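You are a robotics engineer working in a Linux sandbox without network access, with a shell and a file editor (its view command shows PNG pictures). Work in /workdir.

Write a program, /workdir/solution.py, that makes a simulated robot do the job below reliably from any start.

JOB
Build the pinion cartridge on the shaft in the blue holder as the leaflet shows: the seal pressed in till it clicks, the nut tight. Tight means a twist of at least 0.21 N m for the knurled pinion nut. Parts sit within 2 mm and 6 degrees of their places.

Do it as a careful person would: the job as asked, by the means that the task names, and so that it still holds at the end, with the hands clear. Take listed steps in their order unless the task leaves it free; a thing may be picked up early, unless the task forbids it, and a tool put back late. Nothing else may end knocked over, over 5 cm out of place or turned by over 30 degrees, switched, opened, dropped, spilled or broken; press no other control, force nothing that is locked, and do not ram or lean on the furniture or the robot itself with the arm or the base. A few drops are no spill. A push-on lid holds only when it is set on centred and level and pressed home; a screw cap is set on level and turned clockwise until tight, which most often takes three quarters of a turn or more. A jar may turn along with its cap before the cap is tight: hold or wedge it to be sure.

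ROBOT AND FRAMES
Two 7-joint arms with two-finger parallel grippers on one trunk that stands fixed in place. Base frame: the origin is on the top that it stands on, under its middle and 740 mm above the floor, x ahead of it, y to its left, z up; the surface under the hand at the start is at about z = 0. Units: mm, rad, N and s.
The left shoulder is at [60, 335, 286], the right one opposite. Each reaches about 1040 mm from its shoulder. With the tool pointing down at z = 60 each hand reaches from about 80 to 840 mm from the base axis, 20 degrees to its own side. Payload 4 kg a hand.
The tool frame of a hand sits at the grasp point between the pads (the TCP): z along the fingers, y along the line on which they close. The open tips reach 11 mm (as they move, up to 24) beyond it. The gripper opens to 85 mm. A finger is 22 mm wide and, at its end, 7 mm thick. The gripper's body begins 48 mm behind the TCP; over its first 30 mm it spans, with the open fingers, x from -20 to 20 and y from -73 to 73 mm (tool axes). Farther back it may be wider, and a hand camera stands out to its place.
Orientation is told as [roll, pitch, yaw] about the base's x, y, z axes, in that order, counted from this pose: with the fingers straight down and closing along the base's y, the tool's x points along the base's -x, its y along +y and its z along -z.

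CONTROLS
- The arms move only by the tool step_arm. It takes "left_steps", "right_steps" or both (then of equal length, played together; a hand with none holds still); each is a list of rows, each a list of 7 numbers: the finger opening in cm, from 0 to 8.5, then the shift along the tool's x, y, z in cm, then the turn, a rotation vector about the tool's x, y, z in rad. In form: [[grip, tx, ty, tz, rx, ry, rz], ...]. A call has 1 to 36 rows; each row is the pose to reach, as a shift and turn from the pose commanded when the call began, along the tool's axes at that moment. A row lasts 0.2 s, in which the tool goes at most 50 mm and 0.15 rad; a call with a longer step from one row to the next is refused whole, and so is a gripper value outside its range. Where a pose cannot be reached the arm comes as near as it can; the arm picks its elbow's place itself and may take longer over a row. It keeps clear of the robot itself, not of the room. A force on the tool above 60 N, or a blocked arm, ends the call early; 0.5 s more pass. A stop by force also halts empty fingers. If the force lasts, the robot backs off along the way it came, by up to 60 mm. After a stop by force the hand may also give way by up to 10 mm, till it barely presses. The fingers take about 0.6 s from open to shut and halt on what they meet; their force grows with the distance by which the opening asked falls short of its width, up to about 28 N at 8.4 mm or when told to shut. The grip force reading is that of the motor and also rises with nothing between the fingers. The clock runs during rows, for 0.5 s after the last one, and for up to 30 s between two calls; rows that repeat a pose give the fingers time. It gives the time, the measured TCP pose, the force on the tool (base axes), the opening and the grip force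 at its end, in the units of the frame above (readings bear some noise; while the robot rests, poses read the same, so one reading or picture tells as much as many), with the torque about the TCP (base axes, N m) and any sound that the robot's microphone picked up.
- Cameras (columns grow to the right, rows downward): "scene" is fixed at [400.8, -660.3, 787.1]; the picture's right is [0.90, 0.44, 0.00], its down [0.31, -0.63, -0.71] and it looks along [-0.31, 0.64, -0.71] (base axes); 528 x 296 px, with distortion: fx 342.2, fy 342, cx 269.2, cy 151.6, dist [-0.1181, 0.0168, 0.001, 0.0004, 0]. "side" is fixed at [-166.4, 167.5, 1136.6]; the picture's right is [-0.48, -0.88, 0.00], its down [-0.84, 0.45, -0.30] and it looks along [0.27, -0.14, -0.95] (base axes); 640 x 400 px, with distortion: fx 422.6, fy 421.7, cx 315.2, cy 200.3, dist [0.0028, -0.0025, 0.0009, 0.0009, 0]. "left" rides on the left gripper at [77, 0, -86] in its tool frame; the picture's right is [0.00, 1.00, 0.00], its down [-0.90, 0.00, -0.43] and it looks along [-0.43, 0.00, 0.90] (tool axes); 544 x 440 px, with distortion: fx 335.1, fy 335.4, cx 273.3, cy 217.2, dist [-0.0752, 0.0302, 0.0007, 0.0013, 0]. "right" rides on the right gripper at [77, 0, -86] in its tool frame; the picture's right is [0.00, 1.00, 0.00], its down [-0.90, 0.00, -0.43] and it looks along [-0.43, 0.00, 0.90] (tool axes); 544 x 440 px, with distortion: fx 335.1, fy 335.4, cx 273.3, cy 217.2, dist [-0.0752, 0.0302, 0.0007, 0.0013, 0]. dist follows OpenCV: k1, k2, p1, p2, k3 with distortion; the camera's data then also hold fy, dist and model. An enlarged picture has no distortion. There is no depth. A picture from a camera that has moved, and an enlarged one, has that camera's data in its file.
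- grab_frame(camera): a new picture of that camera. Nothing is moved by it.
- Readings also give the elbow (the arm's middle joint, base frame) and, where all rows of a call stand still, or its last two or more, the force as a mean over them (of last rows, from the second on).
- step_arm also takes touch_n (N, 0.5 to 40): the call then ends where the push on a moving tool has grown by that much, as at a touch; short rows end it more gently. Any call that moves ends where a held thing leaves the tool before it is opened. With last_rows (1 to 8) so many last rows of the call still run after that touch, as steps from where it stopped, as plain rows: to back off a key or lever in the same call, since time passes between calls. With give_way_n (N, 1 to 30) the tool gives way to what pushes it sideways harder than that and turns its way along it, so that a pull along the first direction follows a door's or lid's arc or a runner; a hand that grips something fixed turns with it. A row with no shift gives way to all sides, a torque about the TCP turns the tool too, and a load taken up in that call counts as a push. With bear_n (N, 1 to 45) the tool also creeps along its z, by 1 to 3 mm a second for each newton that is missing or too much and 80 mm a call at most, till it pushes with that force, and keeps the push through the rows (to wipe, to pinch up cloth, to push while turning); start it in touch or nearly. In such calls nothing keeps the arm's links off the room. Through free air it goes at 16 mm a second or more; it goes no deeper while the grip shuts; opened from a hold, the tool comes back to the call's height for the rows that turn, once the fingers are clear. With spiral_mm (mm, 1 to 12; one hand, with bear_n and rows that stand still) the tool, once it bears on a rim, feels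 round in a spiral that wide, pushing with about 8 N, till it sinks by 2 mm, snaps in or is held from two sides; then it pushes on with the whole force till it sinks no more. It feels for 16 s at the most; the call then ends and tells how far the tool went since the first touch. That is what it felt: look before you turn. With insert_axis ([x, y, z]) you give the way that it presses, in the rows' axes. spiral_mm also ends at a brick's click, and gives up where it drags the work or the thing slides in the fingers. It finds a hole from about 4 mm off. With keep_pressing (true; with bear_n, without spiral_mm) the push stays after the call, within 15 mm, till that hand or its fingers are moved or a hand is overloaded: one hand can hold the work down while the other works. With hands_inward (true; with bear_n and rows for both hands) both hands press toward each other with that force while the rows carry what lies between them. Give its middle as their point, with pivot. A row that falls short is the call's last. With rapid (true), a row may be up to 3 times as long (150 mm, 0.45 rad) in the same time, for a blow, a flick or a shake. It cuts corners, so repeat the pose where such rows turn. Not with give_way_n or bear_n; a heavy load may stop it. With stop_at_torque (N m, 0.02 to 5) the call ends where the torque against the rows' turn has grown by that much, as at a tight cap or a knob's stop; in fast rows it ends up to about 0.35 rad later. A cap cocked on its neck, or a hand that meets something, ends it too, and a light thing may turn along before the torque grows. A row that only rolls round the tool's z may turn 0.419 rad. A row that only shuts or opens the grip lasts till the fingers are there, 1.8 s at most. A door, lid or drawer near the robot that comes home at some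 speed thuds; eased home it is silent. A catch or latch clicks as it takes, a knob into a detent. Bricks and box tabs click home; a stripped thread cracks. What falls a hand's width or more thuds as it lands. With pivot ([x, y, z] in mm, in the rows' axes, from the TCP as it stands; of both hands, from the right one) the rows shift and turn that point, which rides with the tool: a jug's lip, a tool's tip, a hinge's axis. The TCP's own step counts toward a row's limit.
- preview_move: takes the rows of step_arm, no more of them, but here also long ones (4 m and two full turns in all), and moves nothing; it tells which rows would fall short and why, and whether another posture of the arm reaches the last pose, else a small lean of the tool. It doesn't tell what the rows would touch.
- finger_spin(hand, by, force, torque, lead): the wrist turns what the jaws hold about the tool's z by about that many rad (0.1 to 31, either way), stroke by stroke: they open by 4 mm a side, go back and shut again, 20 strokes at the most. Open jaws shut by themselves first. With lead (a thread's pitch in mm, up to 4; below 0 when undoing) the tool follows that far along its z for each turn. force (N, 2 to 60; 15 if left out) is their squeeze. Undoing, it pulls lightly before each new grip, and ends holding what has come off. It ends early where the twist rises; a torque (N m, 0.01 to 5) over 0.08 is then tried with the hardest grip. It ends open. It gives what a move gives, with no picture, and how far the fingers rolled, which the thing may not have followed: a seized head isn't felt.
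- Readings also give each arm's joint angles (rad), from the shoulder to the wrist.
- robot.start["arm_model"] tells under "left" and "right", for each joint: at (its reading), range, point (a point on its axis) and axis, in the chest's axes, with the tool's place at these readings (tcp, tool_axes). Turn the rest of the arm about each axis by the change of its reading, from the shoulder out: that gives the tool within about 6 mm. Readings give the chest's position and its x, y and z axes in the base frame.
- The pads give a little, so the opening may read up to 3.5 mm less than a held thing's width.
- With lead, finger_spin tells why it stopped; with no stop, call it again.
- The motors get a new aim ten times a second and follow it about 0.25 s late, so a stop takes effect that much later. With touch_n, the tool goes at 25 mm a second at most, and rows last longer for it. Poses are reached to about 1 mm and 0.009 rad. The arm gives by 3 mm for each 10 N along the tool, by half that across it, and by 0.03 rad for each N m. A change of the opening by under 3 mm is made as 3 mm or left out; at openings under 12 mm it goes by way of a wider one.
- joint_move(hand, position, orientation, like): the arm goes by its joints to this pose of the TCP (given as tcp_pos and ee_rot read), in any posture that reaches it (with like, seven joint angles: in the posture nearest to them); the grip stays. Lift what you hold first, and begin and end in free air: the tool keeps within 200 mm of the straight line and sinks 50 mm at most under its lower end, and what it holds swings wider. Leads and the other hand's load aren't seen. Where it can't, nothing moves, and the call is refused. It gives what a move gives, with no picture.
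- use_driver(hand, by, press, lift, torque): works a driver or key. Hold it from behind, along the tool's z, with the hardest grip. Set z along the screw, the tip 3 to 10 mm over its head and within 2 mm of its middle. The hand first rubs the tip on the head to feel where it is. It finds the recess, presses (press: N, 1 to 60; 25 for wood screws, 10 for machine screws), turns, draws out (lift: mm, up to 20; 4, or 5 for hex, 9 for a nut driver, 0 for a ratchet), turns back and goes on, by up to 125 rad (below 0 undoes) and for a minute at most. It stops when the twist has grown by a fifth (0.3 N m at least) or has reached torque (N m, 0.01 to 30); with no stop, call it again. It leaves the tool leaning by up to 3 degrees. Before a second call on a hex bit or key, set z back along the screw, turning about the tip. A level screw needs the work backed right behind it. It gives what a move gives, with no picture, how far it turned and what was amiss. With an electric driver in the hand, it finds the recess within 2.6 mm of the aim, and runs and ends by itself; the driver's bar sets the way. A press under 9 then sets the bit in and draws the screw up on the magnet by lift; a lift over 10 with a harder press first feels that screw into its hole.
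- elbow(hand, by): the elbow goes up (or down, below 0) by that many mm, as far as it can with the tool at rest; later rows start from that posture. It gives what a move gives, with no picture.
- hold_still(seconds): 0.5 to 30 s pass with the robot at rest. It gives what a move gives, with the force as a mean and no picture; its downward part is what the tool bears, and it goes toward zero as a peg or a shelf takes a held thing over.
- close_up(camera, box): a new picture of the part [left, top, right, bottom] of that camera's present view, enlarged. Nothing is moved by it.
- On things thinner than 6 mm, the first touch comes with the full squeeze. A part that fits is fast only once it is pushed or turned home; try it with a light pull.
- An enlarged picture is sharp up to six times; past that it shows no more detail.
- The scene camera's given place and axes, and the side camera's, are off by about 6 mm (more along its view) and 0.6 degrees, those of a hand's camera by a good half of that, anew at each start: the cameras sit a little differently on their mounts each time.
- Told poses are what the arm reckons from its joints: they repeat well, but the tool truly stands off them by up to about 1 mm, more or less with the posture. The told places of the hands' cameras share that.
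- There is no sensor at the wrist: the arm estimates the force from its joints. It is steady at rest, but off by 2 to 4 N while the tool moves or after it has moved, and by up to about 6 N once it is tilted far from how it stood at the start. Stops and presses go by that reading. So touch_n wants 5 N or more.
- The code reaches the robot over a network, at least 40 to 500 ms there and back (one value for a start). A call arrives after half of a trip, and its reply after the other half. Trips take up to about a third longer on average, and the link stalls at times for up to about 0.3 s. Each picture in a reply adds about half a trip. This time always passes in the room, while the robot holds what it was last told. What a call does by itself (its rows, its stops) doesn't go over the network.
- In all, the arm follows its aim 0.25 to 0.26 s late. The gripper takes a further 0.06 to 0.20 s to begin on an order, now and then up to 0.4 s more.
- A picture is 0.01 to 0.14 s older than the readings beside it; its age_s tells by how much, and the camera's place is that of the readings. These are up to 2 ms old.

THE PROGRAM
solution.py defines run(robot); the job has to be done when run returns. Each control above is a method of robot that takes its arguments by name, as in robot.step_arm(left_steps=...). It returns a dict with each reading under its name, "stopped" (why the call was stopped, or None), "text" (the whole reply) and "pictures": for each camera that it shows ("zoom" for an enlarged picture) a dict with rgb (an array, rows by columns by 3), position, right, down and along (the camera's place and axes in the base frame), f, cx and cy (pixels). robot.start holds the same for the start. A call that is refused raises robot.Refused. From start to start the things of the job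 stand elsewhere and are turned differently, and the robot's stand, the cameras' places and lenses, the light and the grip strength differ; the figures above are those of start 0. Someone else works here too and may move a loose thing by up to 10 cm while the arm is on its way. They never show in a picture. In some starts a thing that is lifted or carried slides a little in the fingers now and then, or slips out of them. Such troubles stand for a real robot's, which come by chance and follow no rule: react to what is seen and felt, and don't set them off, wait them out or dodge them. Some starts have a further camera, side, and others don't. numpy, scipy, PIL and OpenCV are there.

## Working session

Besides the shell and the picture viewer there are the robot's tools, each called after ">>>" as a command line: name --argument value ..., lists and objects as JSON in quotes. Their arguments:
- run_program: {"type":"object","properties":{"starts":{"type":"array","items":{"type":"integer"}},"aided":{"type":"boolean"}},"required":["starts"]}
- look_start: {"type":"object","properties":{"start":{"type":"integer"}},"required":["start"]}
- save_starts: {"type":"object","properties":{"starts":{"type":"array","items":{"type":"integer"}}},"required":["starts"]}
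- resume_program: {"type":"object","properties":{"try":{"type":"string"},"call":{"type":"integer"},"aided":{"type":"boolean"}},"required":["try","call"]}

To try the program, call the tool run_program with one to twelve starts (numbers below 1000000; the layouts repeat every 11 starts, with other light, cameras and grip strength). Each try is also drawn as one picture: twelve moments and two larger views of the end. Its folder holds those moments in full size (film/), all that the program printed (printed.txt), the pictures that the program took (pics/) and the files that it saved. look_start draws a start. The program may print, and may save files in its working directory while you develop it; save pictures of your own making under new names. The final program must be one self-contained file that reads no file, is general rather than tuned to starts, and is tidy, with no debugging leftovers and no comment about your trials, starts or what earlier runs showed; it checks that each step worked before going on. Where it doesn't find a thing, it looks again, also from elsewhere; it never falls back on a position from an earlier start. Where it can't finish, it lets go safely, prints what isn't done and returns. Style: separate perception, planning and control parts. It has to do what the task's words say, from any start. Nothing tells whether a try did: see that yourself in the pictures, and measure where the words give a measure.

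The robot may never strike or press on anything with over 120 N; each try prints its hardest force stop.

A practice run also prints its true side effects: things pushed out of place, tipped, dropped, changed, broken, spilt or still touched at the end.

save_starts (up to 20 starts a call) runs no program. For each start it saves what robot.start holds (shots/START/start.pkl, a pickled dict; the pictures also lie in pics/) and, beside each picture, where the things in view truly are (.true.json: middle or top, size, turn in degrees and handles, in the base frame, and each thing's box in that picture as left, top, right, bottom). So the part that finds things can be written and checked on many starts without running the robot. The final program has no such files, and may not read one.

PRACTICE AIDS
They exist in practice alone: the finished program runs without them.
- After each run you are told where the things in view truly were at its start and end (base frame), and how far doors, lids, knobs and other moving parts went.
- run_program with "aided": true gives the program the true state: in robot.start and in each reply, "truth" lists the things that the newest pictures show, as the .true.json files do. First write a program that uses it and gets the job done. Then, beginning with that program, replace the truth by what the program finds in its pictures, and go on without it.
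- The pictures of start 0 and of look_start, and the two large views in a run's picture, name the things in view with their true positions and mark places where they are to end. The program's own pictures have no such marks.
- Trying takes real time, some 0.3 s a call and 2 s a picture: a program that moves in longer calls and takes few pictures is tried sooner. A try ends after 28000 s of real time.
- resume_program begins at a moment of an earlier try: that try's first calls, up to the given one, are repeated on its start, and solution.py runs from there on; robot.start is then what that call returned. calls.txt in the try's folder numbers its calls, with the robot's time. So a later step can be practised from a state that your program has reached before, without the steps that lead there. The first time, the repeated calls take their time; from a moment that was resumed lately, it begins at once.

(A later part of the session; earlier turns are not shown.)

```bash
cd /workdir && wc -l src/*.py && cat build.py && cat src/parts.py
```

```text
   164 src/bench.py
   192 src/control.py
   103 src/dbg.py
   112 src/exp1.py
    31 src/exp10.py
    22 src/exp11.py
    33 src/exp12.py
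    25 src/exp13.py
    58 src/exp14.py
     8 src/exp15.py
    63 src/exp16.py
    83 src/exp17.py
    56 src/exp18.py
    31 src/exp19.py
    56 src/exp2.py
    69 src/exp20.py
    34 src/exp21.py
    43 src/exp22.py
    42 src/exp3.py
    47 src/exp4.py
     8 src/exp5.py
    18 src/exp6.py
     7 src/exp7.py
    37 src/exp8.py
    51 src/exp9.py
   416 src/job.py
   109 src/kin.py
   144 src/parts.py
   242 src/plan.py
   164 src/scout.py
   222 src/tactics.py
   333 src/vision.py
  3023 total
"""python3 build.py [dbg [checkpoint [experiment]]]"""
import sys,re
HEAD = '''"""Builds the pinion cartridge on the shaft in the blue holder.

The hand cameras find the holder and the twelve parts, and are calibrated on the shaft's tip. In the leaflet's order,
each part is taken with leaning fingers, so that the camera looks down its bore, centred on the shaft by sight, felt
down to its seat and inspected. The seal is pressed till it clicks, and the nut is turned till the wrist feels the
torque. A part that has been moved or has fallen is looked for, set upright if need be, and fetched again.

Units are mm, rad and N, in the robot's base frame, unless a name or a comment says otherwise.
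"""
from contextlib import suppress
from copy import copy
from dataclasses import dataclass, replace
from functools import partial

import cv2
import numpy as np
from scipy.ndimage import gaussian_filter1d
from scipy.optimize import least_squares
from scipy.sparse.csgraph import dijkstra
from scipy.spatial import Delaunay
from scipy.spatial.transform import Rotation
'''
TITLES = dict(kin='Models: the robot', parts='Models: the parts', vision='Perception: reading pictures',
              plan='Planning: postures and paths', bench='Planning: the state of the bench', tactics='Planning: a stance for each step',
              control='Control: one arm', scout='Control: placing the hands and their cameras', job='Control: the job')
def build(dbg=False,resume=None,extra=()):
    names='kin parts vision plan bench tactics control'.split()+['dbg']*dbg+['scout','job']+list(extra)
    head=HEAD;body=[]
    for n in names:
        rest=[]
        for l in open(f'src/{n}.py').read().split('\n'):
            if re.match(r'from (kin|plan|control|parts|vision|scout|job|dbg|bench|tactics) import',l): continue
            if l.endswith('# dbg') and not dbg: continue
            if re.match(r'(import|from) \S+',l):
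                if n not in TITLES and l+'\n' not in head: head+=l+'\n'
            else: rest.append(l)
        text='\n'.join(rest).strip('\n')
        gap='\n\n\n' if re.match('def|class|@',text) else '\n\n'
        body.append((('# ---- %s '%TITLES[n]).ljust(120,'-')+gap if n in TITLES else '')+text)
    t=head+'\n\n'+'\n\n\n'.join(body)+'\n'
    return t.replace('RESUME = None','RESUME = %r'%resume) if resume else t
if __name__=='__main__':
    a=sys.argv[1:]
    open('solution.py','w').write(build(bool(a),a[1] if len(a)>1 and a[1] else None,a[2:]))
from dataclasses import dataclass, replace
import numpy as np


@dataclass(frozen=True, eq=False)
class Part:
    """A turned part, in mm. Rings, tints and holes are placed by their radius and their height above its foot."""
    name: str
    radius: float
    height: float
    width: float            # across the place where it is gripped
    hold: float             # height from which the pads touch it
    seat: float             # height of its foot above the bench once it is set on
    ledge: float            # height above which the finger tips have to stay on the way there
    rings: tuple            # circular edges that show from above
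    tints: tuple            # colours that show from above
    holes: tuple = ()       # circle of six bolt holes, and the radius of each
    shelf: float = 0.0      # height of the rib on which it is laid out
    bite: float = 1.5       # how far the lower corners of the leaning pads reach below hold
    play: float = 14.0      # how much wider the fingers open to get round it
    squeeze: float = 18.0   # how much narrower than its width the fingers are told to close
    soft: bool = False      # whether it gives way to them
    leans: tuple = (30, 26, 34, 38)     # of the fingers, the best first: at 30 degrees the camera looks down the bore
    hover: float = 138.0    # height of its foot while it is centred on the shaft's tip
    gate: float = 0.0       # height of its foot where the shaft becomes a close fit
    leeway: float = 0.25    # how far off centre it may be there
    likeness: float = 0.55  # least score of its edges in place, where those of other parts look much the same
    outline: tuple = ()     # corners of its side view
    band: tuple = ()        # heights between which it has its width
    underside: tuple = ()   # circular edges that show when it is upside down, if they differ
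    colour: str = 'grey'    # of its underside and its flank
    slant: float = 90.0     # degrees by which its axis is off the upright when it lies on its side
    turn: float = 0.0       # degrees by which it has to be tipped, if it has fallen over
    heading: float = None   # where its top points, if it lies on its side

    def __hash__(self):
        return hash(self.name)

    def __eq__(self, other):
        return isinstance(other, Part) and self.name == other.name

    @property
    def opening(self):
        return self.width + self.play

    @property
    def gripped(self):
        """The opening of the fingers that hold it."""
        return self.width - self.soft * (self.squeeze - 1)

    @property
    def lowest(self):
        """The height down to which its foot can be taken in the fingers."""
        return max(self.seat - 2, self.ledge + 1.5 + self.bite - self.hold)

    def lying_flat(self):
        """A thin part as it is taken from the bare bench: from straight above, with the very tips of the fingers."""
        return replace(self, hold=0.5, bite=0.5, leans=(0, 5, -5, 10))

    def overhanging(self):
        """A thin part as it is taken at the bench's edge: by the sides of the pads, which reach down past that edge."""
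        return replace(self, hold=-9.2, bite=-4.2, leans=(38,))

    @property
    def side_view(self):
        """For each circle of its outline as it lies on its side: radius, way along the bench from the grip, height."""
        radii, along = (np.array(self.outline) - (0, np.mean(self.band))).T
        sin, cos = np.sin(np.radians(self.slant)), np.cos(np.radians(self.slant))
        return np.column_stack([radii, along * sin, along * cos + (radii * sin - along * cos).max()])

    def on_its_side(self):
        radii, along, heights = self.side_view.T
        middle = np.interp(0, along, heights)
        return replace(self, radius=np.hypot(radii, along).max(), height=(heights + radii).max(), hold=middle - 8,
                       bite=3.7, play=14, leans=(30, 45, 15, -30, -15, 0), turn=75, heading=0.0,
                       tints=((3, middle + self.width / 2, self.colour),))

    def upside_down(self):
        radius, level = max(self.outline)
        return replace(self, rings=self.underside, width=2 * radius, hold=max(self.height - level - 5, 3),
                       bite=2, play=min(14, 85 - 2 * radius), leans=(-47,), turn=112,
                       tints=((*np.mean(self.underside[:2], 0), self.colour),))

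    def after_a_fall(self):
        """The ways in which it can come to lie."""
        ways = [self, self.underside and self.upside_down(), self.outline and self.on_its_side()]
        return [way for way in ways if way]


THIN_LEANS = (30, 26, 34, 38, 18, 44, 10)

SHIM = Part('brass shim', radius=19, height=1, width=38, hold=-5.5, seat=38, ledge=38,
            rings=((12.9, 1), (18.9, 1)), tints=((16, 1, 'brass'),),
            shelf=15, leans=THIN_LEANS, gate=70, likeness=0.33)
# A taper squeezes out of the pads, so the large cone is taken by the rib round its foot.
LARGE_CONE = Part('large bearing cone', radius=25, height=16, width=50, hold=0.2, seat=39, ledge=38,
                  rings=((13.54, 16), (16.58, 16), (19.4, 14)), tints=((15, 16, 'grey'), (18.4, 14, 'brass')),
                  bite=0.2, play=8, gate=70, likeness=0.45,
                  outline=((25, 0), (25, 2.5), (19.4, 14), (16.6, 16)), band=(0, 2.5),
                  underside=((13.5, 16), (24.9, 16)))
LARGE_CUP = Part('large bearing cup', radius=26, height=13, width=52, hold=3.5, seat=42, ledge=38,
                 rings=((19.97, 13), (25.03, 13)), tints=((22.5, 13, 'grey'),), leeway=0.4, likeness=0.6,
                 outline=((26, 0), (26, 13)), band=(0, 13), underside=((22.95, 13), (25.4, 13)))
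SLEEVE = Part('spacer sleeve', radius=16.5, height=22, width=33, hold=7.5, seat=55, ledge=55,
              rings=((13.68, 22), (16.2, 22)), tints=((14.8, 22, 'grey'),), leeway=0.4, likeness=0.63,
              outline=((16.5, 0), (16.5, 22)), band=(0, 22))
CAGE = Part('bearing cage', radius=41, height=59, width=59, hold=39.5, seat=44, ledge=52,
            rings=((26.2, 59), (29.4, 59)), tints=((27.8, 59, 'grey'), (24, 40, 'red')), holes=(36, 8, 3.25),
            leeway=0.4, outline=((41, 0), (41, 8), (29.5, 8), (29.5, 59)), band=(8, 51), slant=102.7,
            underside=((26.2, 59), (40.9, 59)), colour='red')
SMALL_CUP = Part('small bearing cup', radius=23.5, height=12, width=47, hold=5, seat=78, ledge=103,
                 rings=((20.45, 12), (23.05, 12)), tints=((21.7, 12, 'grey'),), hover=102.5, leeway=0.2, likeness=0.76,
                 outline=((23.5, 0), (23.5, 12)), band=(0, 12), underside=((17.6, 12), (22.6, 12)))
SMALL_CONE = Part('small bearing cone', radius=22.6, height=15.5, width=45, hold=8, seat=77, ledge=103,
                  rings=((11, 15.7), (22.75, 15.7)), tints=((14, 15, 'grey'),), gate=115, likeness=0.58,
                  outline=((15.3, 0), (17.4, 2), (22.6, 13), (22.6, 15.5)), band=(8, 15.5), slant=65,
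                  underside=((10.7, 15.5), (15.3, 15.5), (17.4, 13.5)))
SLINGER = Part('oil slinger', radius=21, height=2, width=42, hold=-5, seat=92.7, ledge=103,
               rings=((10.38, 2), (20.85, 2)), tints=((15.5, 2, 'grey'),),
               shelf=15, leans=THIN_LEANS, gate=115, likeness=0.45)
SEAL = Part('oil seal', radius=28, height=13, width=56, hold=3.5, seat=97, ledge=103,
            rings=((20, 10), (28, 10)), tints=((24, 10, 'green'),), squeeze=13, soft=True, leeway=0.4,
            outline=((25, 0), (25, 7), (28, 7), (28, 10)), band=(0, 10),
            underside=((16.2, 12.5), (24.15, 12.5), (27.9, 5.3)), colour='green')
FLANGE = Part('drive flange', radius=28, height=25, width=56, hold=15.5, seat=94, ledge=105,
              rings=((10.45, 25), (27.75, 25)), tints=((15, 25, 'grey'),), holes=(22.1, 25, 3.15),
              bite=2.5, leeway=0.4, likeness=0.52,
              outline=((18, 0), (18, 15), (28, 15), (28, 25)), band=(15, 25), slant=56,
              underside=((10.45, 25), (16, 25), (27.75, 10)))
WASHER = Part('washer', radius=15, height=3, width=30, hold=-4.5, seat=119, ledge=119,
              rings=((7.8, 3), (14.7, 3)), tints=((11, 3, 'grey'),), shelf=15, leans=THIN_LEANS, leeway=0.4)
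NUT = Part('nut', radius=16, height=16, width=32, hold=6.5, seat=129.5, ledge=122,
           rings=((7.26, 16), (15.1, 16)), tints=((11, 16, 'brass'),), bite=3.5, leeway=0.4,
           outline=((12, 0), (12, 4), (16, 4), (16, 16)), band=(4, 16),
           underside=((7.8, 16), (11.7, 16)), colour='brass')
LEAFLET_ORDER = (SHIM, LARGE_CONE, LARGE_CUP, SLEEVE, CAGE, SMALL_CUP, SMALL_CONE, SLINGER, SEAL, FLANGE, WASHER, NUT)

SHAFT_TOP = 132.0
SHAFT_STEPS = ((7, 132), (10, 116), (12.5, 71))     # radius and top of the thread, the splines and the journal
TIP_RINGS = ((5.6, 0.0), (6.95, -1.35))     # both edges of the chamfer; in shadow only the outer one shows
SPLINE_RIDGE = (9.2, 116.0)
HOLDER_SIDE = 100.0
NUT_PITCH = 1.5
NUT_TIGHT = 121.5
```

```bash
cd /workdir && cat src/vision.py
```

```text
import cv2
from copy import copy
from scipy.optimize import least_squares
from scipy.ndimage import gaussian_filter1d
from parts import *
from kin import *

CAMERA_AXES = rot([0, -CAMERA_PITCH, 0]) @ np.array([[0., -1., 0.], [1., 0., 0.], [0., 0., 1.]])


def camera_pose(tcp, axes, mount):
    """Place and axes (right, down, along) of a hand's camera; mount holds its small shift and turn in the tool."""
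    return tcp + axes @ (CAMERA_PLACE + mount[:3]), axes @ rot(mount[3:]) @ CAMERA_AXES


def fit_mount(shots):
    """The camera's mount, the shaft's tip and how many shots agree, from (tcp, axes, seen) shots of the tip."""
    def misses(x):
        rows = []
        for tcp, axes, seen in shots:
            eye, camera = camera_pose(tcp, axes, x[:6])
            rows.append(((x[6:] - eye) @ camera - seen) / [0.2, 0.2, 0.5])
        return np.concatenate(rows + [x[:3] / 4, x[3:6] / 0.006, [(x[8] - SHAFT_TOP) / 0.2]])
    eye, camera = camera_pose(*shots[0][:2], np.zeros(6))
    found = least_squares(misses, [0] * 6 + list(eye + camera @ shots[0][2]), x_scale='jac')
    worst = np.abs(found.fun[:-7]).reshape(-1, 3).max(1)
    if worst.max() > 2.5 and len(shots) > 3:
        return fit_mount([shot for shot, miss in zip(shots, worst) if miss < worst.max()])
    return found.x[:6], found.x[6:], len(shots)


def circle(count):
    angles = (np.arange(count) + 0.5) * 2 * np.pi / count
    return np.stack([np.cos(angles), np.sin(angles), np.zeros(count)], 1)


def tilted(tilt):
    return rot([tilt[0], tilt[1], 0])


@dataclass
class Sighting:
    """A turned part as fitted to a picture: the middle of its foot, its tilt and how well its edges match."""
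    foot: np.ndarray
    tilt: np.ndarray
    match: float
    ring_match: np.ndarray

    @property
    def score(self):
        """Like match, but low as soon as one of the edges is missing."""
        return (self.match + self.ring_match.min()) / 2


class View:
    """A picture together with the pose of its camera in the base frame."""

    def __init__(self, picture, pose=None):
        self.lens = {key: picture.get(key) for key in ('f', 'fy', 'cx', 'cy', 'dist')}
        self.eye, self.axes = pose or (np.array(picture['position'], float),
                                       np.column_stack([picture[key] for key in ('right', 'down', 'along')]))
        self.rgb = np.asarray(picture['rgb'], np.float32)
        # The square root evens out the contrast of dark and bright parts.
        self.tone = np.sqrt((self.rgb + 6) / (np.percentile(self.rgb, 75) + 6)).astype(np.float32)

    def unsquashed(self, middle, squash):
        """The view in which a thing squashed about its middle has its own shape again."""
        view = copy(self)
        view.eye, view.axes = middle + np.linalg.solve(squash, self.eye - middle), squash.T @ self.axes
        return view

    def project(self, points):
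        x, y, z = np.moveaxis((points - self.eye) @ self.axes, -1, 0)
        z = np.maximum(z, 0.4 * np.hypot(x, y) + 1e-6)
        x, y, lens = x / z, y / z, self.lens
        if lens['dist'] is not None:
            k1, k2, p1, p2, k3 = lens['dist']
            rr = x * x + y * y
            radial = 1 + rr * (k1 + rr * (k2 + rr * k3))
            x, y = (x * radial + 2 * p1 * x * y + p2 * (rr + 2 * x * x),
                    y * radial + p1 * (rr + 2 * y * y) + 2 * p2 * x * y)
        return np.stack([lens['f'] * x + lens['cx'], (lens['fy'] or lens['f']) * y + lens['cy']], -1)

    def level(self, point, height):
        """Where the line of sight through a point has this height; a thing's direction is surer than its distance."""
        return self.eye + (point - self.eye) * (self.eye[2] - height) / (self.eye[2] - point[..., 2:])

    def inside(self, pixels, border=2):
        return ((pixels >= border) & (pixels < np.array(self.rgb.shape[1::-1]) - 1 - border)).all(-1)

    def scale(self, point):
        """Pixels to the mm at this point."""
        return self.lens['f'] / max((point - self.eye) @ self.axes[:, 2], 1.0)

    @staticmethod
    def sample(image, pixels):
        pixels = pixels.astype(np.float32)
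        flat = pixels.reshape(-1, pixels.shape[-2], 2)
        values = cv2.remap(image, flat, None, cv2.INTER_LINEAR, borderMode=cv2.BORDER_REPLICATE)
        return values.reshape(pixels.shape[:-1] + image.shape[2:])

    def plan(self, middle, half, pitch, image):
        """The picture laid onto a level square about middle; rows run along y, columns along x."""
        steps = np.arange(-round(half / pitch), round(half / pitch) + 1) * pitch
        pixels = self.project(middle + np.stack([*np.meshgrid(steps, steps), np.zeros((len(steps),) * 2)], -1))
        blur = 0.45 * max(self.scale(middle) * pitch, 1.2)
        return self.sample(cv2.GaussianBlur(image, (0, 0), blur), pixels), self.inside(pixels), steps


class RingSearch:
    """Scores every place on a level square by how well a part's circular edges fit the picture there."""

    def __init__(self, view, middle, half, pitch, faint=0.02):
        self.view, self.middle, self.pitch, self.cache = view, middle, pitch, {}
        plan, seen, self.steps = view.plan(middle, half, pitch, view.tone)
        gx, gy = (cv2.Sobel(plan, cv2.CV_32F, dx, 1 - dx) / 8 for dx in (1, 0))
        xx, yy, xy = (gx * gx).mean(2), (gy * gy).mean(2), (gx * gy).mean(2)
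        weight = cv2.erode(seen.astype(np.float32), None) / (xx + yy + faint ** 2)
        self.fields = (xx - yy) * weight, 2 * xy * weight

    def ring(self, radius):
        key = round(radius / self.pitch, 1)
        if key not in self.cache:
            y, x = np.mgrid[(slice(-int(key) - 2, int(key) + 3),) * 2]
            band = np.maximum(1 - np.abs(np.hypot(x, y) - key), 0)
            angle = 2 * np.arctan2(y, x)
            self.cache[key] = sum(
                cv2.filter2D(field, -1, (wave * band / band.sum()).astype(np.float32), borderType=cv2.BORDER_CONSTANT)
                for field, wave in zip(self.fields, (np.cos(angle), np.sin(angle))))
        return self.cache[key]

    def score(self, rings, height):
        """The score map for a part whose foot stands at this height."""
        eye, total = self.view.eye, 0
        nadir = (eye[:2] - self.middle[:2] - self.steps[0]) / self.pitch
        for radius, z in rings:
            grow = (eye[2] - self.middle[2]) / max(eye[2] - height - z, 20)
            warp = np.column_stack([grow * np.eye(2), nadir * (1 - grow)])
            total = total + cv2.warpAffine(self.ring(radius * grow), warp, self.fields[0].shape,
                                           flags=cv2.INTER_LINEAR | cv2.WARP_INVERSE_MAP)
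        return total / len(rings)

    def peaks(self, rings, height, count=1, within=np.inf):
        """The best places for the part's foot, each with its score."""
        score = self.score(rings, height)
        near = np.hypot(*np.meshgrid(self.steps, self.steps)) <= within
        rows, columns = np.nonzero((score >= cv2.dilate(score * near, np.ones((7, 7)))) & near)
        return [(score[rows[i], columns[i]], np.array([self.middle[0] + self.steps[columns[i]],
                                                       self.middle[1] + self.steps[rows[i]], height]))
                for i in np.argsort(-score[rows, columns])[:count]]


def lying_edges(search, part, heading):
    """The edges that show of a part on its side in the middle of the search, as kernels for the search's fields."""
    view, (radii, along, heights) = search.view, part.side_view.T
    axes = rot(heading * UP) @ rot([0, np.radians(part.slant), 0])
    middles = search.middle * [1, 1, 0] + np.outer(along, rot(heading * UP)[:, 0]) + np.outer(heights, UP)
    spokes = circle(160) @ axes.T
    rims = middles[:, None] + radii[:, None, None] * spokes
    shows = ((view.eye - rims) * spokes).sum(-1) > 0
    grazing = np.roll(shows, 1, 1)[0] != shows[0]
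    flanks = np.linspace(rims[:-1, grazing], rims[1:, grazing], 40)[:, np.diff(along) > 1]
    shows[[0, -1]] |= ((view.eye - middles[[0, -1]]) @ axes[:, 2] * [-1, 1] > 0)[:, None]
    ends = [np.vstack([np.roll(rims, k, 1)[shows], flanks[k:39 + k].reshape(-1, 3)]) for k in (0, 1)]
    a, b = ((view.level(points, search.middle[2]) - search.middle)[:, :2] @ [1, 1j] / search.pitch for points in ends)
    weights = np.abs(b - a) * np.where(np.arange(len(a)) < shows.sum(), 1, 3)
    half = int(np.abs(a).max()) + 2
    across, down = (np.maximum(1 - np.abs(v[:, None] - np.arange(-half, half + 1)), 0) for v in (a.real, a.imag))
    kernel = -(down.T * weights * np.exp(2j * np.angle(b - a))) @ across / weights.sum()
    return kernel.real.astype(np.float32), kernel.imag.astype(np.float32)


def locate_lying(view, part, near, within, fineness):
    """The best fit of a part on its side about near, to so many steps in its radius: score, foot and heading."""
    middle = np.append(near[:2], part.height / 2)
    search, fits = RingSearch(view, middle, within + 1.4 * part.radius, part.radius / fineness, 0.27 / fineness), []
    inside = np.abs(np.meshgrid(search.steps, search.steps)).max(0) <= within
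    for heading in np.linspace(0, 2 * np.pi, 2 * fineness, endpoint=False):
        score = inside * sum(map(cv2.filter2D, search.fields, (-1, -1), lying_edges(search, part, heading)))
        row, column = np.unravel_index(score.argmax(), score.shape)
        fits.append((score.max(), np.array([near[0] + search.steps[column], near[1] + search.steps[row], 0]), heading))
    return max(fits, key=lambda fit: fit[0])


def fit_rings(view, rings, foot, tilt=(0, 0), rise=2.0, sway=0.001):
    """Refine a part's pose on its circular edges; rise (mm) and sway (rad) are the doubts about height and tilt."""
    rings = np.asarray(rings, float)
    shape = rings[:, :1, None] * circle(72) + rings[:, 1:, None] * UP
    pivot = rings[:, 1].mean() * UP
    scale = view.scale(foot + pivot)
    image = cv2.GaussianBlur(view.tone, (0, 0), 0.7 if scale < 3 else 1.0)
    first = np.array([*(foot + tilted(tilt) @ pivot), *tilt], float)
    state, prior = first.copy(), np.diag(1 / np.array([50, 50, rise, sway, sway]) ** 2)
    snug = max(0.2 * scale, 0.6)

    def pixels_at(s):
        return view.project((shape - pivot) @ tilted(s[3:]).T + s[:3])
    for window in snug * np.array([3.5, 2.5, 2, 1.5, 1.2, 1.2]):
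        pixels = pixels_at(state)
        along = unit(np.roll(pixels, -1, 1) - np.roll(pixels, 1, 1) + 1e-9)
        normal = along[..., ::-1] * [1, -1]
        offsets = np.arange(-np.ceil(4 * window) - 2, np.ceil(4 * window) + 3) / 2
        lines = pixels[..., None, :] + offsets[:, None] * normal[..., None, :]
        sides = [view.sample(image, lines + side * along[..., None, :]) for side in (-1, 0, 1)]
        profile = sum(sides) / 3
        across = np.sqrt(((profile[..., 2:, :] - profile[..., :-2, :]) ** 2).mean(-1))
        skew = np.sqrt(((sides[2] - sides[0])[..., 1:-1, :] ** 2).mean(-1)) / 2
        before, here, after = across[..., :-2], across[..., 1:-1], across[..., 2:]
        crest = (here >= before) & (here > after) & (skew[..., 1:-1] < 0.5 * here)
        shift = offsets[2:-2] + 0.25 * (before - after) / np.minimum(before - 2 * here + after, -1e-9)
        merit = crest * here ** 2 / (here ** 2 + 0.012 ** 2) * view.inside(pixels)[..., None]
        best = (merit * np.sqrt(here) / (1 + (shift / window) ** 4)).argmax(-1)[..., None]
        miss, merit = (np.take_along_axis(a, best, -1)[..., 0] for a in (shift, merit))
        miss = np.where(merit > 0, miss, 0)
        steps = np.diag([0.1, 0.1, 0.1, 0.002, 0.002])
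        jac = np.stack([((pixels_at(state + s) - pixels) * normal).sum(-1).ravel() / s.sum() for s in steps], 1)
        weight = (merit / (1 + (miss / window) ** 2) ** 2).ravel() / (3 * snug ** 2)
        pull = jac.T @ (weight * miss.ravel()) + prior @ (first - state)
        state += np.linalg.solve(jac.T * weight @ jac + prior, pull)
    match = (merit * (np.abs(miss) < 1.5 * snug)).mean(1)
    return Sighting(state[:3] - tilted(state[3:]) @ pivot, state[3:], match.mean(), match)


def locate(view, rings, near, within, heights=(0,), **doubt):
    """The best fit of a part whose foot is within this distance of near, at one of these heights above it."""
    rings = np.asarray(rings, float)
    middle = near + rings[:, 1].max() * UP
    pitch = max(1 / view.scale(middle), 0.35, within / 150)
    search = RingSearch(view, middle, within + 1.2 * rings[:, 0].max() + 0.5 * np.ptp(rings[:, 1]) + 3, pitch)
    peaks = [peak for height in heights for peak in search.peaks(rings, near[2] + height, 2, within + np.ptp(heights))]
    peaks.sort(key=lambda peak: -peak[0])
    fits = [fit_rings(view, rings, foot, **doubt) for _, foot in peaks[:3]]
    return max(fits, key=lambda fit: fit.match, default=Sighting(near, np.zeros(2), 0.0, np.zeros(len(rings))))


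def sixfold_peak(score):
    """The angle, within a sixth of a turn, at which a score taken round a circle peaks, and its mean there."""
    folded = score.reshape(6, -1).mean(0)
    return (folded.argmax() + 0.5) * 2 * np.pi / len(score), folded.max()


def spline_phase(view, tip):
    """Where the shaft's splines point, from the bright ridges of their lead-ins."""
    radius, height = SPLINE_RIDGE
    points = np.append(tip[:2], height) + (radius + np.array([-0.5, 0, 0.5]))[:, None, None] * circle(720)
    tone = gaussian_filter1d(view.sample(view.tone, view.project(points)).mean((0, 2)), 2, mode='wrap')
    ridge = np.maximum(tone - np.maximum(np.roll(tone, 11), np.roll(tone, -11)), 0)
    return sixfold_peak(gaussian_filter1d(ridge / (ridge + 0.15), 3, mode='wrap'))


def hole_phase(view, part, sighting):
    """Where a part's bolt holes lie, from those of their outlines that its body does not hide."""
    radius, height, size = part.holes
    turn, image = tilted(sighting.tilt), cv2.GaussianBlur(view.tone, (0, 0), 1.0)
    middles, top = radius * circle(720)[:, None] + height * UP, sighting.foot + part.height * UP
    inner, outer = ((middles + r * circle(24)) @ turn.T + sighting.foot for r in (size - 0.35, size + 0.35))
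    hidden = (height < part.height) & (np.linalg.norm(view.level(outer, top[2]) - top, axis=-1) < part.width / 2 + 1)
    step = ~hidden * ((view.sample(image, view.project(outer)) - view.sample(image, view.project(inner))) ** 2).mean(-1)
    return sixfold_peak((step / (step + 0.05 ** 2)).mean(1))


def shares(rgb):
    return np.moveaxis(rgb / (rgb.mean(-1, keepdims=True) + 12), -1, 0)


def tint_of(rgb):
    red, green, blue = shares(rgb)
    glare = np.interp(rgb.mean(-1), [150, 220], [0, 0.14])
    return np.select([green - np.maximum(red, blue) > 0.14, np.minimum(red, green) - blue > 0.3 - glare,
                      red - green > 0.27], ['green', 'brass', 'red'], 'grey')


def has_tints(view, part, sighting):
    """Whether the part's colours show where they should."""
    turn = tilted(sighting.tilt)
    return all((tint_of(view.sample(view.rgb, view.project((radius * circle(36) + z * UP) @ turn.T + sighting.foot)))
                == tint).mean() > 0.35 for radius, z, tint in part.tints)


def lies_on(view, part, seat):
    """Whether the part shows level and centred with its foot at this point."""
    fit = locate(view, part.rings, seat, 1.5, rise=2.5, sway=0.01)
    log('on shaft', fit.score, fit.foot - seat)  # dbg
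    off = fit.foot - seat
    return (fit.score - 0.06 * max(off[2] - 1, 0) > part.likeness and np.hypot(*off[:2]) < 2.2 and abs(off[2]) < 3.4
            and has_tints(view, part, fit))


def find_holder(view):
    """The middle and the turn of the blue square plate, if all of it shows."""
    plan, seen, steps = view.plan(view.eye * [1, 1, 0] + 8 * UP, 500, 1.5, view.rgb)
    white = np.percentile(view.rgb, 80, axis=(0, 1))     # the bench top shows the picture's colour cast
    red, green, blue = shares(plan * white.mean() / white)
    plate = ((blue - red > 0.4) & (blue - green > 0.27) & seen).astype(np.uint8)
    plate = cv2.morphologyEx(cv2.morphologyEx(plate, cv2.MORPH_OPEN, np.ones((3, 3))), cv2.MORPH_CLOSE, np.ones((5, 5)))
    for outline in cv2.findContours(plate, cv2.RETR_EXTERNAL, cv2.CHAIN_APPROX_NONE)[0]:
        middle, sides, angle = cv2.minAreaRect(outline)
        filled = cv2.contourArea(cv2.convexHull(outline)) / (np.prod(sides) + 1)
        if np.abs(1.5 * np.array(sides) - HOLDER_SIDE).max() < 11 and filled > 0.8:
            return view.eye[:2] + steps[0] + 1.5 * np.array(middle), np.radians(angle)
    return None


def candidates(view, parts):
    """Places in a wide picture where one of these parts may lie, the likeliest first."""
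    ahead = view.eye - view.axes[:, 2] * (view.eye[2] - 12) / view.axes[2, 2]
    search, peaks = RingSearch(view, ahead, 0.9 * view.eye[2], 1.0), []
    tiles = np.mgrid[-300:301:100, -300:301:100, 0:1].reshape(3, -1).T + ahead
    for part in parts:
        if part.heading is None:
            peaks += search.peaks(part.rings, part.shelf, 3)
        else:
            fits = [locate_lying(view, part, tile, 51, 16)[:2] for tile in tiles[view.inside(view.project(tiles), -20)]]
            peaks += sorted(fits, key=lambda fit: -fit[0])[:10]
    return [foot for score, foot in sorted(peaks, key=lambda peak: -peak[0]) if score > 0.42]


def recognise(view, near, parts):
    """Which of these parts most likely lies about here in an enlarged picture, where its foot is, and how surely."""
    guesses = []
    for part in parts:
        if part.heading is None:
            fit = locate(view, part.rings, np.append(near[:2], part.shelf), 12, list({0.0, -part.shelf}), rise=6)
            # An underside may show the edges of the top as well as its own, and so wins a tie.
            score = fit.match + 0.08 * bool(part.turn) - 0.3 * (fit.ring_match.min() < 0.3)
        else:
            match, foot, heading = locate_lying(view, part, near, 14, 30)
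            part, fit = replace(part, heading=heading), Sighting(foot, np.zeros(2), match, np.array([match]))
            score = match - 0.04
        score -= 0.008 * abs(fit.foot[2] - part.shelf) + 0.3 * (not has_tints(view, part, fit))
        if score > 0.45: log('recognise', near, part.name, part.turn, score, fit.ring_match, fit.foot[2])  # dbg
        guesses.append((part, fit.foot, score))
    return max(guesses, key=lambda guess: guess[2])
```

```bash
cd /workdir && cat src/scout.py && cat t61.py
```

```text
from control import *
from vision import *
from tactics import *


class Scout:
    """Takes the hands, and with them the cameras, to where they are needed."""

    def __init__(self, robot, planner, arms, bench, tactics):
        self.robot, self.planner, self.arms, self.bench, self.tactics = robot, planner, arms, bench, tactics
        self.mounts = {}

    def go(self, arm, postures):
        """Take the arm to the first of these postures, after moving the other one out of the way of all."""
        idle = self.arms[HANDS[arm.hand == 'left']]
        way = np.linspace(self.planner.posture[arm.hand], postures[0], 5)
        for rest in self.planner.rests(idle.hand, np.vstack([way[1:], postures]))[:4]:
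            with suppress(Trouble):
                idle.travel(rest)
                break
        arm.travel(postures[0])

    def take(self, stances, opening=None):
        """Go to the start of the best stance to which there is a way; returns its arm and the stance."""
        for _ in range(min(len(stances), 5)):
            stance = min(stances, key=self.planner.effort)
            arm = self.arms[stance.hand]
            try:
                arm.grip(arm.opening if opening is None else opening)
                self.go(arm, stance.postures)
                return arm, stance
            except Dropped:
                raise
            except Trouble:
                log('take failed', sys.exc_info()[1], stance.postures[0])  # dbg
                self.planner.missed.append(stance.postures[0])
        raise Trouble('no arm can get there')

    def reach(self, stances, opening):
        """Like take, for an empty hand, whose camera is calibrated first if need be."""
        if stances and stances[0].hand not in self.mounts:
            self.calibrate(stances[0].hand)
        return self.take(stances, opening)

    def look(self, arm, point=None, radius=None):
        """A picture from the resting hand; enlarged about a point if one is given."""
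        arm.call('hold_still', seconds=0.5)
        return self.picture(arm, point, radius)

    def picture(self, arm, point=None, radius=None):
        pose = camera_pose(arm.tcp, arm.axes, self.mounts.get(arm.hand, np.zeros(6)))
        if point is None:
            return View(self.robot.grab_frame(camera=arm.hand)['pictures'][arm.hand], pose)
        whole = View(self.robot.start['pictures'][arm.hand], pose)
        size = np.array(whole.rgb.shape[1::-1])
        half = size / 2 * np.clip(2 * radius * whole.scale(point) / size[1], 1 / 6, 0.99)
        middle = np.clip(whole.project(point), half, size - half)
        box = [int(round(v)) for v in (*(middle - half), *(middle + half))]
        return View(self.robot.close_up(camera=arm.hand, box=box)['pictures']['zoom'], pose)

    def outlooks(self, hand):
        """Random postures from which the hand's camera looks down on the bench, with the camera's poses."""
        planner, kin, count = self.planner, self.planner.arms[hand], 1500
        draw = planner.random.uniform
        tcp = draw((*planner.room[0], 235), (*planner.room[1], 310), (count, 3))
        axes = rot(draw(-np.pi, np.pi, (count, 1)) * UP) @ TOOL_DOWN @ rot(draw(0.15, 0.7, (count, 1)) * [0, 1, 0])
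        reach = np.linalg.norm(tcp - kin.hand * axes[:, :, 2] - kin.shoulder, axis=1)
        q = kin.seeds(tcp, axes, *np.zeros((2, count)))[(reach > 250) & (reach < 710)]
        q = q[kin.slack(q) > 0.15]
        q = q[planner.gap(hand, q, hand_balls(85), np.vstack([planner.things, planner.tower]), table=True) > 30]
        _, _, tcp, axes = kin.forward(q)
        return q, tcp + axes @ CAMERA_PLACE, axes @ CAMERA_AXES

    def chances(self, eyes, cameras, spots, hand=None):
        """The chance that a thing at each spot is made out from each camera pose; with hand, past the robot too."""
        rays = spots - eyes[:, None]
        x, y, z = np.moveaxis(rays @ cameras, -1, 0)
        framed = (np.abs(x) < 0.72 * z) & (y > -0.56 * z) & ((y < 0.08 * z) | (y < 0.42 * z) & (np.abs(x) < 0.22 * z))
        chance = framed * np.interp(-unit(rays)[..., 2], np.cos(np.radians([48, 38, 24])), [0, 0.5, 0.92])
        if hand:
            idle = HANDS[hand == 'left']
            bodies = np.vstack([self.planner.body(idle, self.planner.posture[idle]), MAST_BALLS])
            posts = np.vstack([self.planner.fixed_posts, self.planner.tower])
            for eye, row in zip(eyes, chance):
                line = eye + np.linspace(0.1, 0.97, 12)[:, None] * (spots[row > 0] - eye)[:, None]
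                row[row > 0] *= np.minimum(post_gap(line, posts).min((1, 2)), ball_gap(line, bodies).min((1, 2))) > 15
        return chance

    def next_outlook(self, spots, weights):
        """Move one of the cameras to where it stands to find the most for the way; returns its arm."""
        planner, options = self.planner, []
        for hand in HANDS:
            q, eyes, cameras = self.outlooks(hand)
            way = 1.5 + planner.travel(q, planner.posture[hand])
            best = np.argsort(-(self.chances(eyes, cameras, spots) @ weights) / way)[:40]
            gains = self.chances(eyes[best], cameras[best], spots, hand) @ weights / way[best]
            options += [(gain, hand, posture) for gain, posture in zip(gains, q[best])]
        for _, hand, posture in sorted(options, key=lambda option: -option[0])[:10]:
            with suppress(Trouble):
                self.arms[hand].grip(85)
                self.go(self.arms[hand], posture[None])
                return self.arms[hand]
        raise Trouble('there is no place to look from')

    def scan(self, arm, view, parts):
        """Take a close look at whatever in the view may be one of these parts, and note where they lie."""
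        bench, tried = self.bench, []
        for near in candidates(view, bench.ways_to_lie(parts)):
            known = tried + list(bench.places.values())
            if any(np.hypot(*(near - foot)[:2]) < 22 for foot in known) or not bench.may_hold_part(near):
                continue
            tried.append(near)
            part, foot, score = recognise(self.picture(arm, near + 15 * UP, 48), near, bench.ways_to_lie(LEAFLET_ORDER))
            if score > (0.85 if part in bench.places else 0.52) and part not in bench.fitted:
                fallen = part in bench.first_places and foot[2] < part.shelf / 2
                bench.note(part, view.level(foot, 0.0 if fallen else part.shelf))
            if all(part in bench.places for part in parts):
                return

    def search(self, parts, views=12):
        """Look over the bench, from one place after another, till the holder and these parts are found."""
        bench = self.bench
        spots = np.mgrid[-150:520:30, -900:901:30, 10:11].reshape(3, -1).T.astype(float)
        spots = spots[post_gap(spots, self.planner.fixed_posts).min(1) > 15]
        unseen = np.ones(len(spots))
        for _ in range(views):
            missing = [part for part in parts if part not in bench.places]
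            if bench.tip is not None and not missing:
                return
            weights = unseen * bench.likelihood(spots, missing)
            wanted = weights > 0.02 * weights.max()
            arm = self.next_outlook(spots[wanted], weights[wanted])
            view = self.look(arm)
            holder = find_holder(view) if bench.tip is None else None
            log('survey', arm.hand, view.eye, holder)  # dbg
            if holder:
                bench.note_holder(*holder)
            self.scan(arm, view, missing)
            unseen *= 1 - self.chances(view.eye[None], view.axes[None], spots, arm.hand)[0]

    def calibrate(self, hand):
        """Learn how the hand's camera sits, from several views of the shaft's tip, if that is within its reach."""
        stances = self.tactics.round_tip(hand)
        if not stances:
            return
        arm, stance = self.take(stances, 85)
        tip, shots = self.bench.tip, []
        for k, (tcp, axes) in enumerate(zip(stance.points, stance.turns)):
            arm.move(tcp, axes)
            if k == 2:
                continue
            view = self.look(arm, tip, 18 if shots else 30)
            seen = locate(view, TIP_RINGS[:1], tip, 8 if shots else 16, (-5, 0, 5), rise=10)
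            log('calib', seen.foot, seen.match)  # dbg
            if seen.match > 0.7:
                tip = seen.foot
                shots.append((arm.tcp, arm.axes, (seen.foot - view.eye) @ view.axes))
        mount, tip, agreeing = fit_mount(shots) if shots else (None, None, 0)
        log('calibrated', hand, len(shots), mount, tip, agreeing)  # dbg
        if agreeing < 5:
            raise Trouble("the shaft's tip did not show clearly")
        self.mounts[hand] = mount
        self.bench.tip = np.append(tip[:2], SHAFT_TOP)
        self.bench.update()
from vt import *
import time,builtins
import vision; vision.log=lambda *a:None
o=load_run('57_159'); ck=pickle.load(open('runs/057_start159/ck_6.pk','rb'))
def locate2(view, rings, near, within, heights=(0,), tilts=((0,0),), **doubt):
    rings = np.asarray(rings, float)
    middle = near + rings[:, 1].max() * UP
    pitch = max(1 / view.scale(middle), 0.35, within / 150)
    search = RingSearch(view, middle, within + 1.2 * rings[:, 0].max() + 0.5 * np.ptp(rings[:, 1]) + 3, pitch)
    peaks = [peak for height in heights for peak in search.peaks(rings, near[2] + height, 2, within + np.ptp(heights))]
    peaks.sort(key=lambda peak: -peak[0])
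    pivot=rings[:,1].mean()*UP
    fits = [fit_rings(view, rings, foot+pivot-tilted(tilt)@pivot, tilt, **doubt) for _, foot in peaks[:3] for tilt in tilts]
    return max(fits, key=lambda fit: fit.match)
for n in (221,231,236,241,247,257,261,267,271,277,281,288,299,305,323,327,331,339,344,348,352):
    p=o[n]; v=view_of(p,ck['mounts'].get(p['camera'],np.zeros(6)))
    t=[t for t in p['truth'] if t['name']=='small bearing cup']
    out=[]
    for kw in (dict(),dict(sway=0.3),dict(sway=0.3,heights=(0,7)),dict(sway=0.15,heights=(6,),tilts=0.28*circle(6)[:,:2])):
        t0=time.time()
        s=locate2(v,SMALL_CUP.rings,np.array([250.,105,0]),12,rise=6,**kw)
        out.append('%.2f %s %s'%(s.match,s.foot.round(0),np.degrees(s.tilt).round(0)))
    print(n,p['tag'][:6],*out,'%.1fs'%(time.time()-t0),sep=' | ')
print(t)
```

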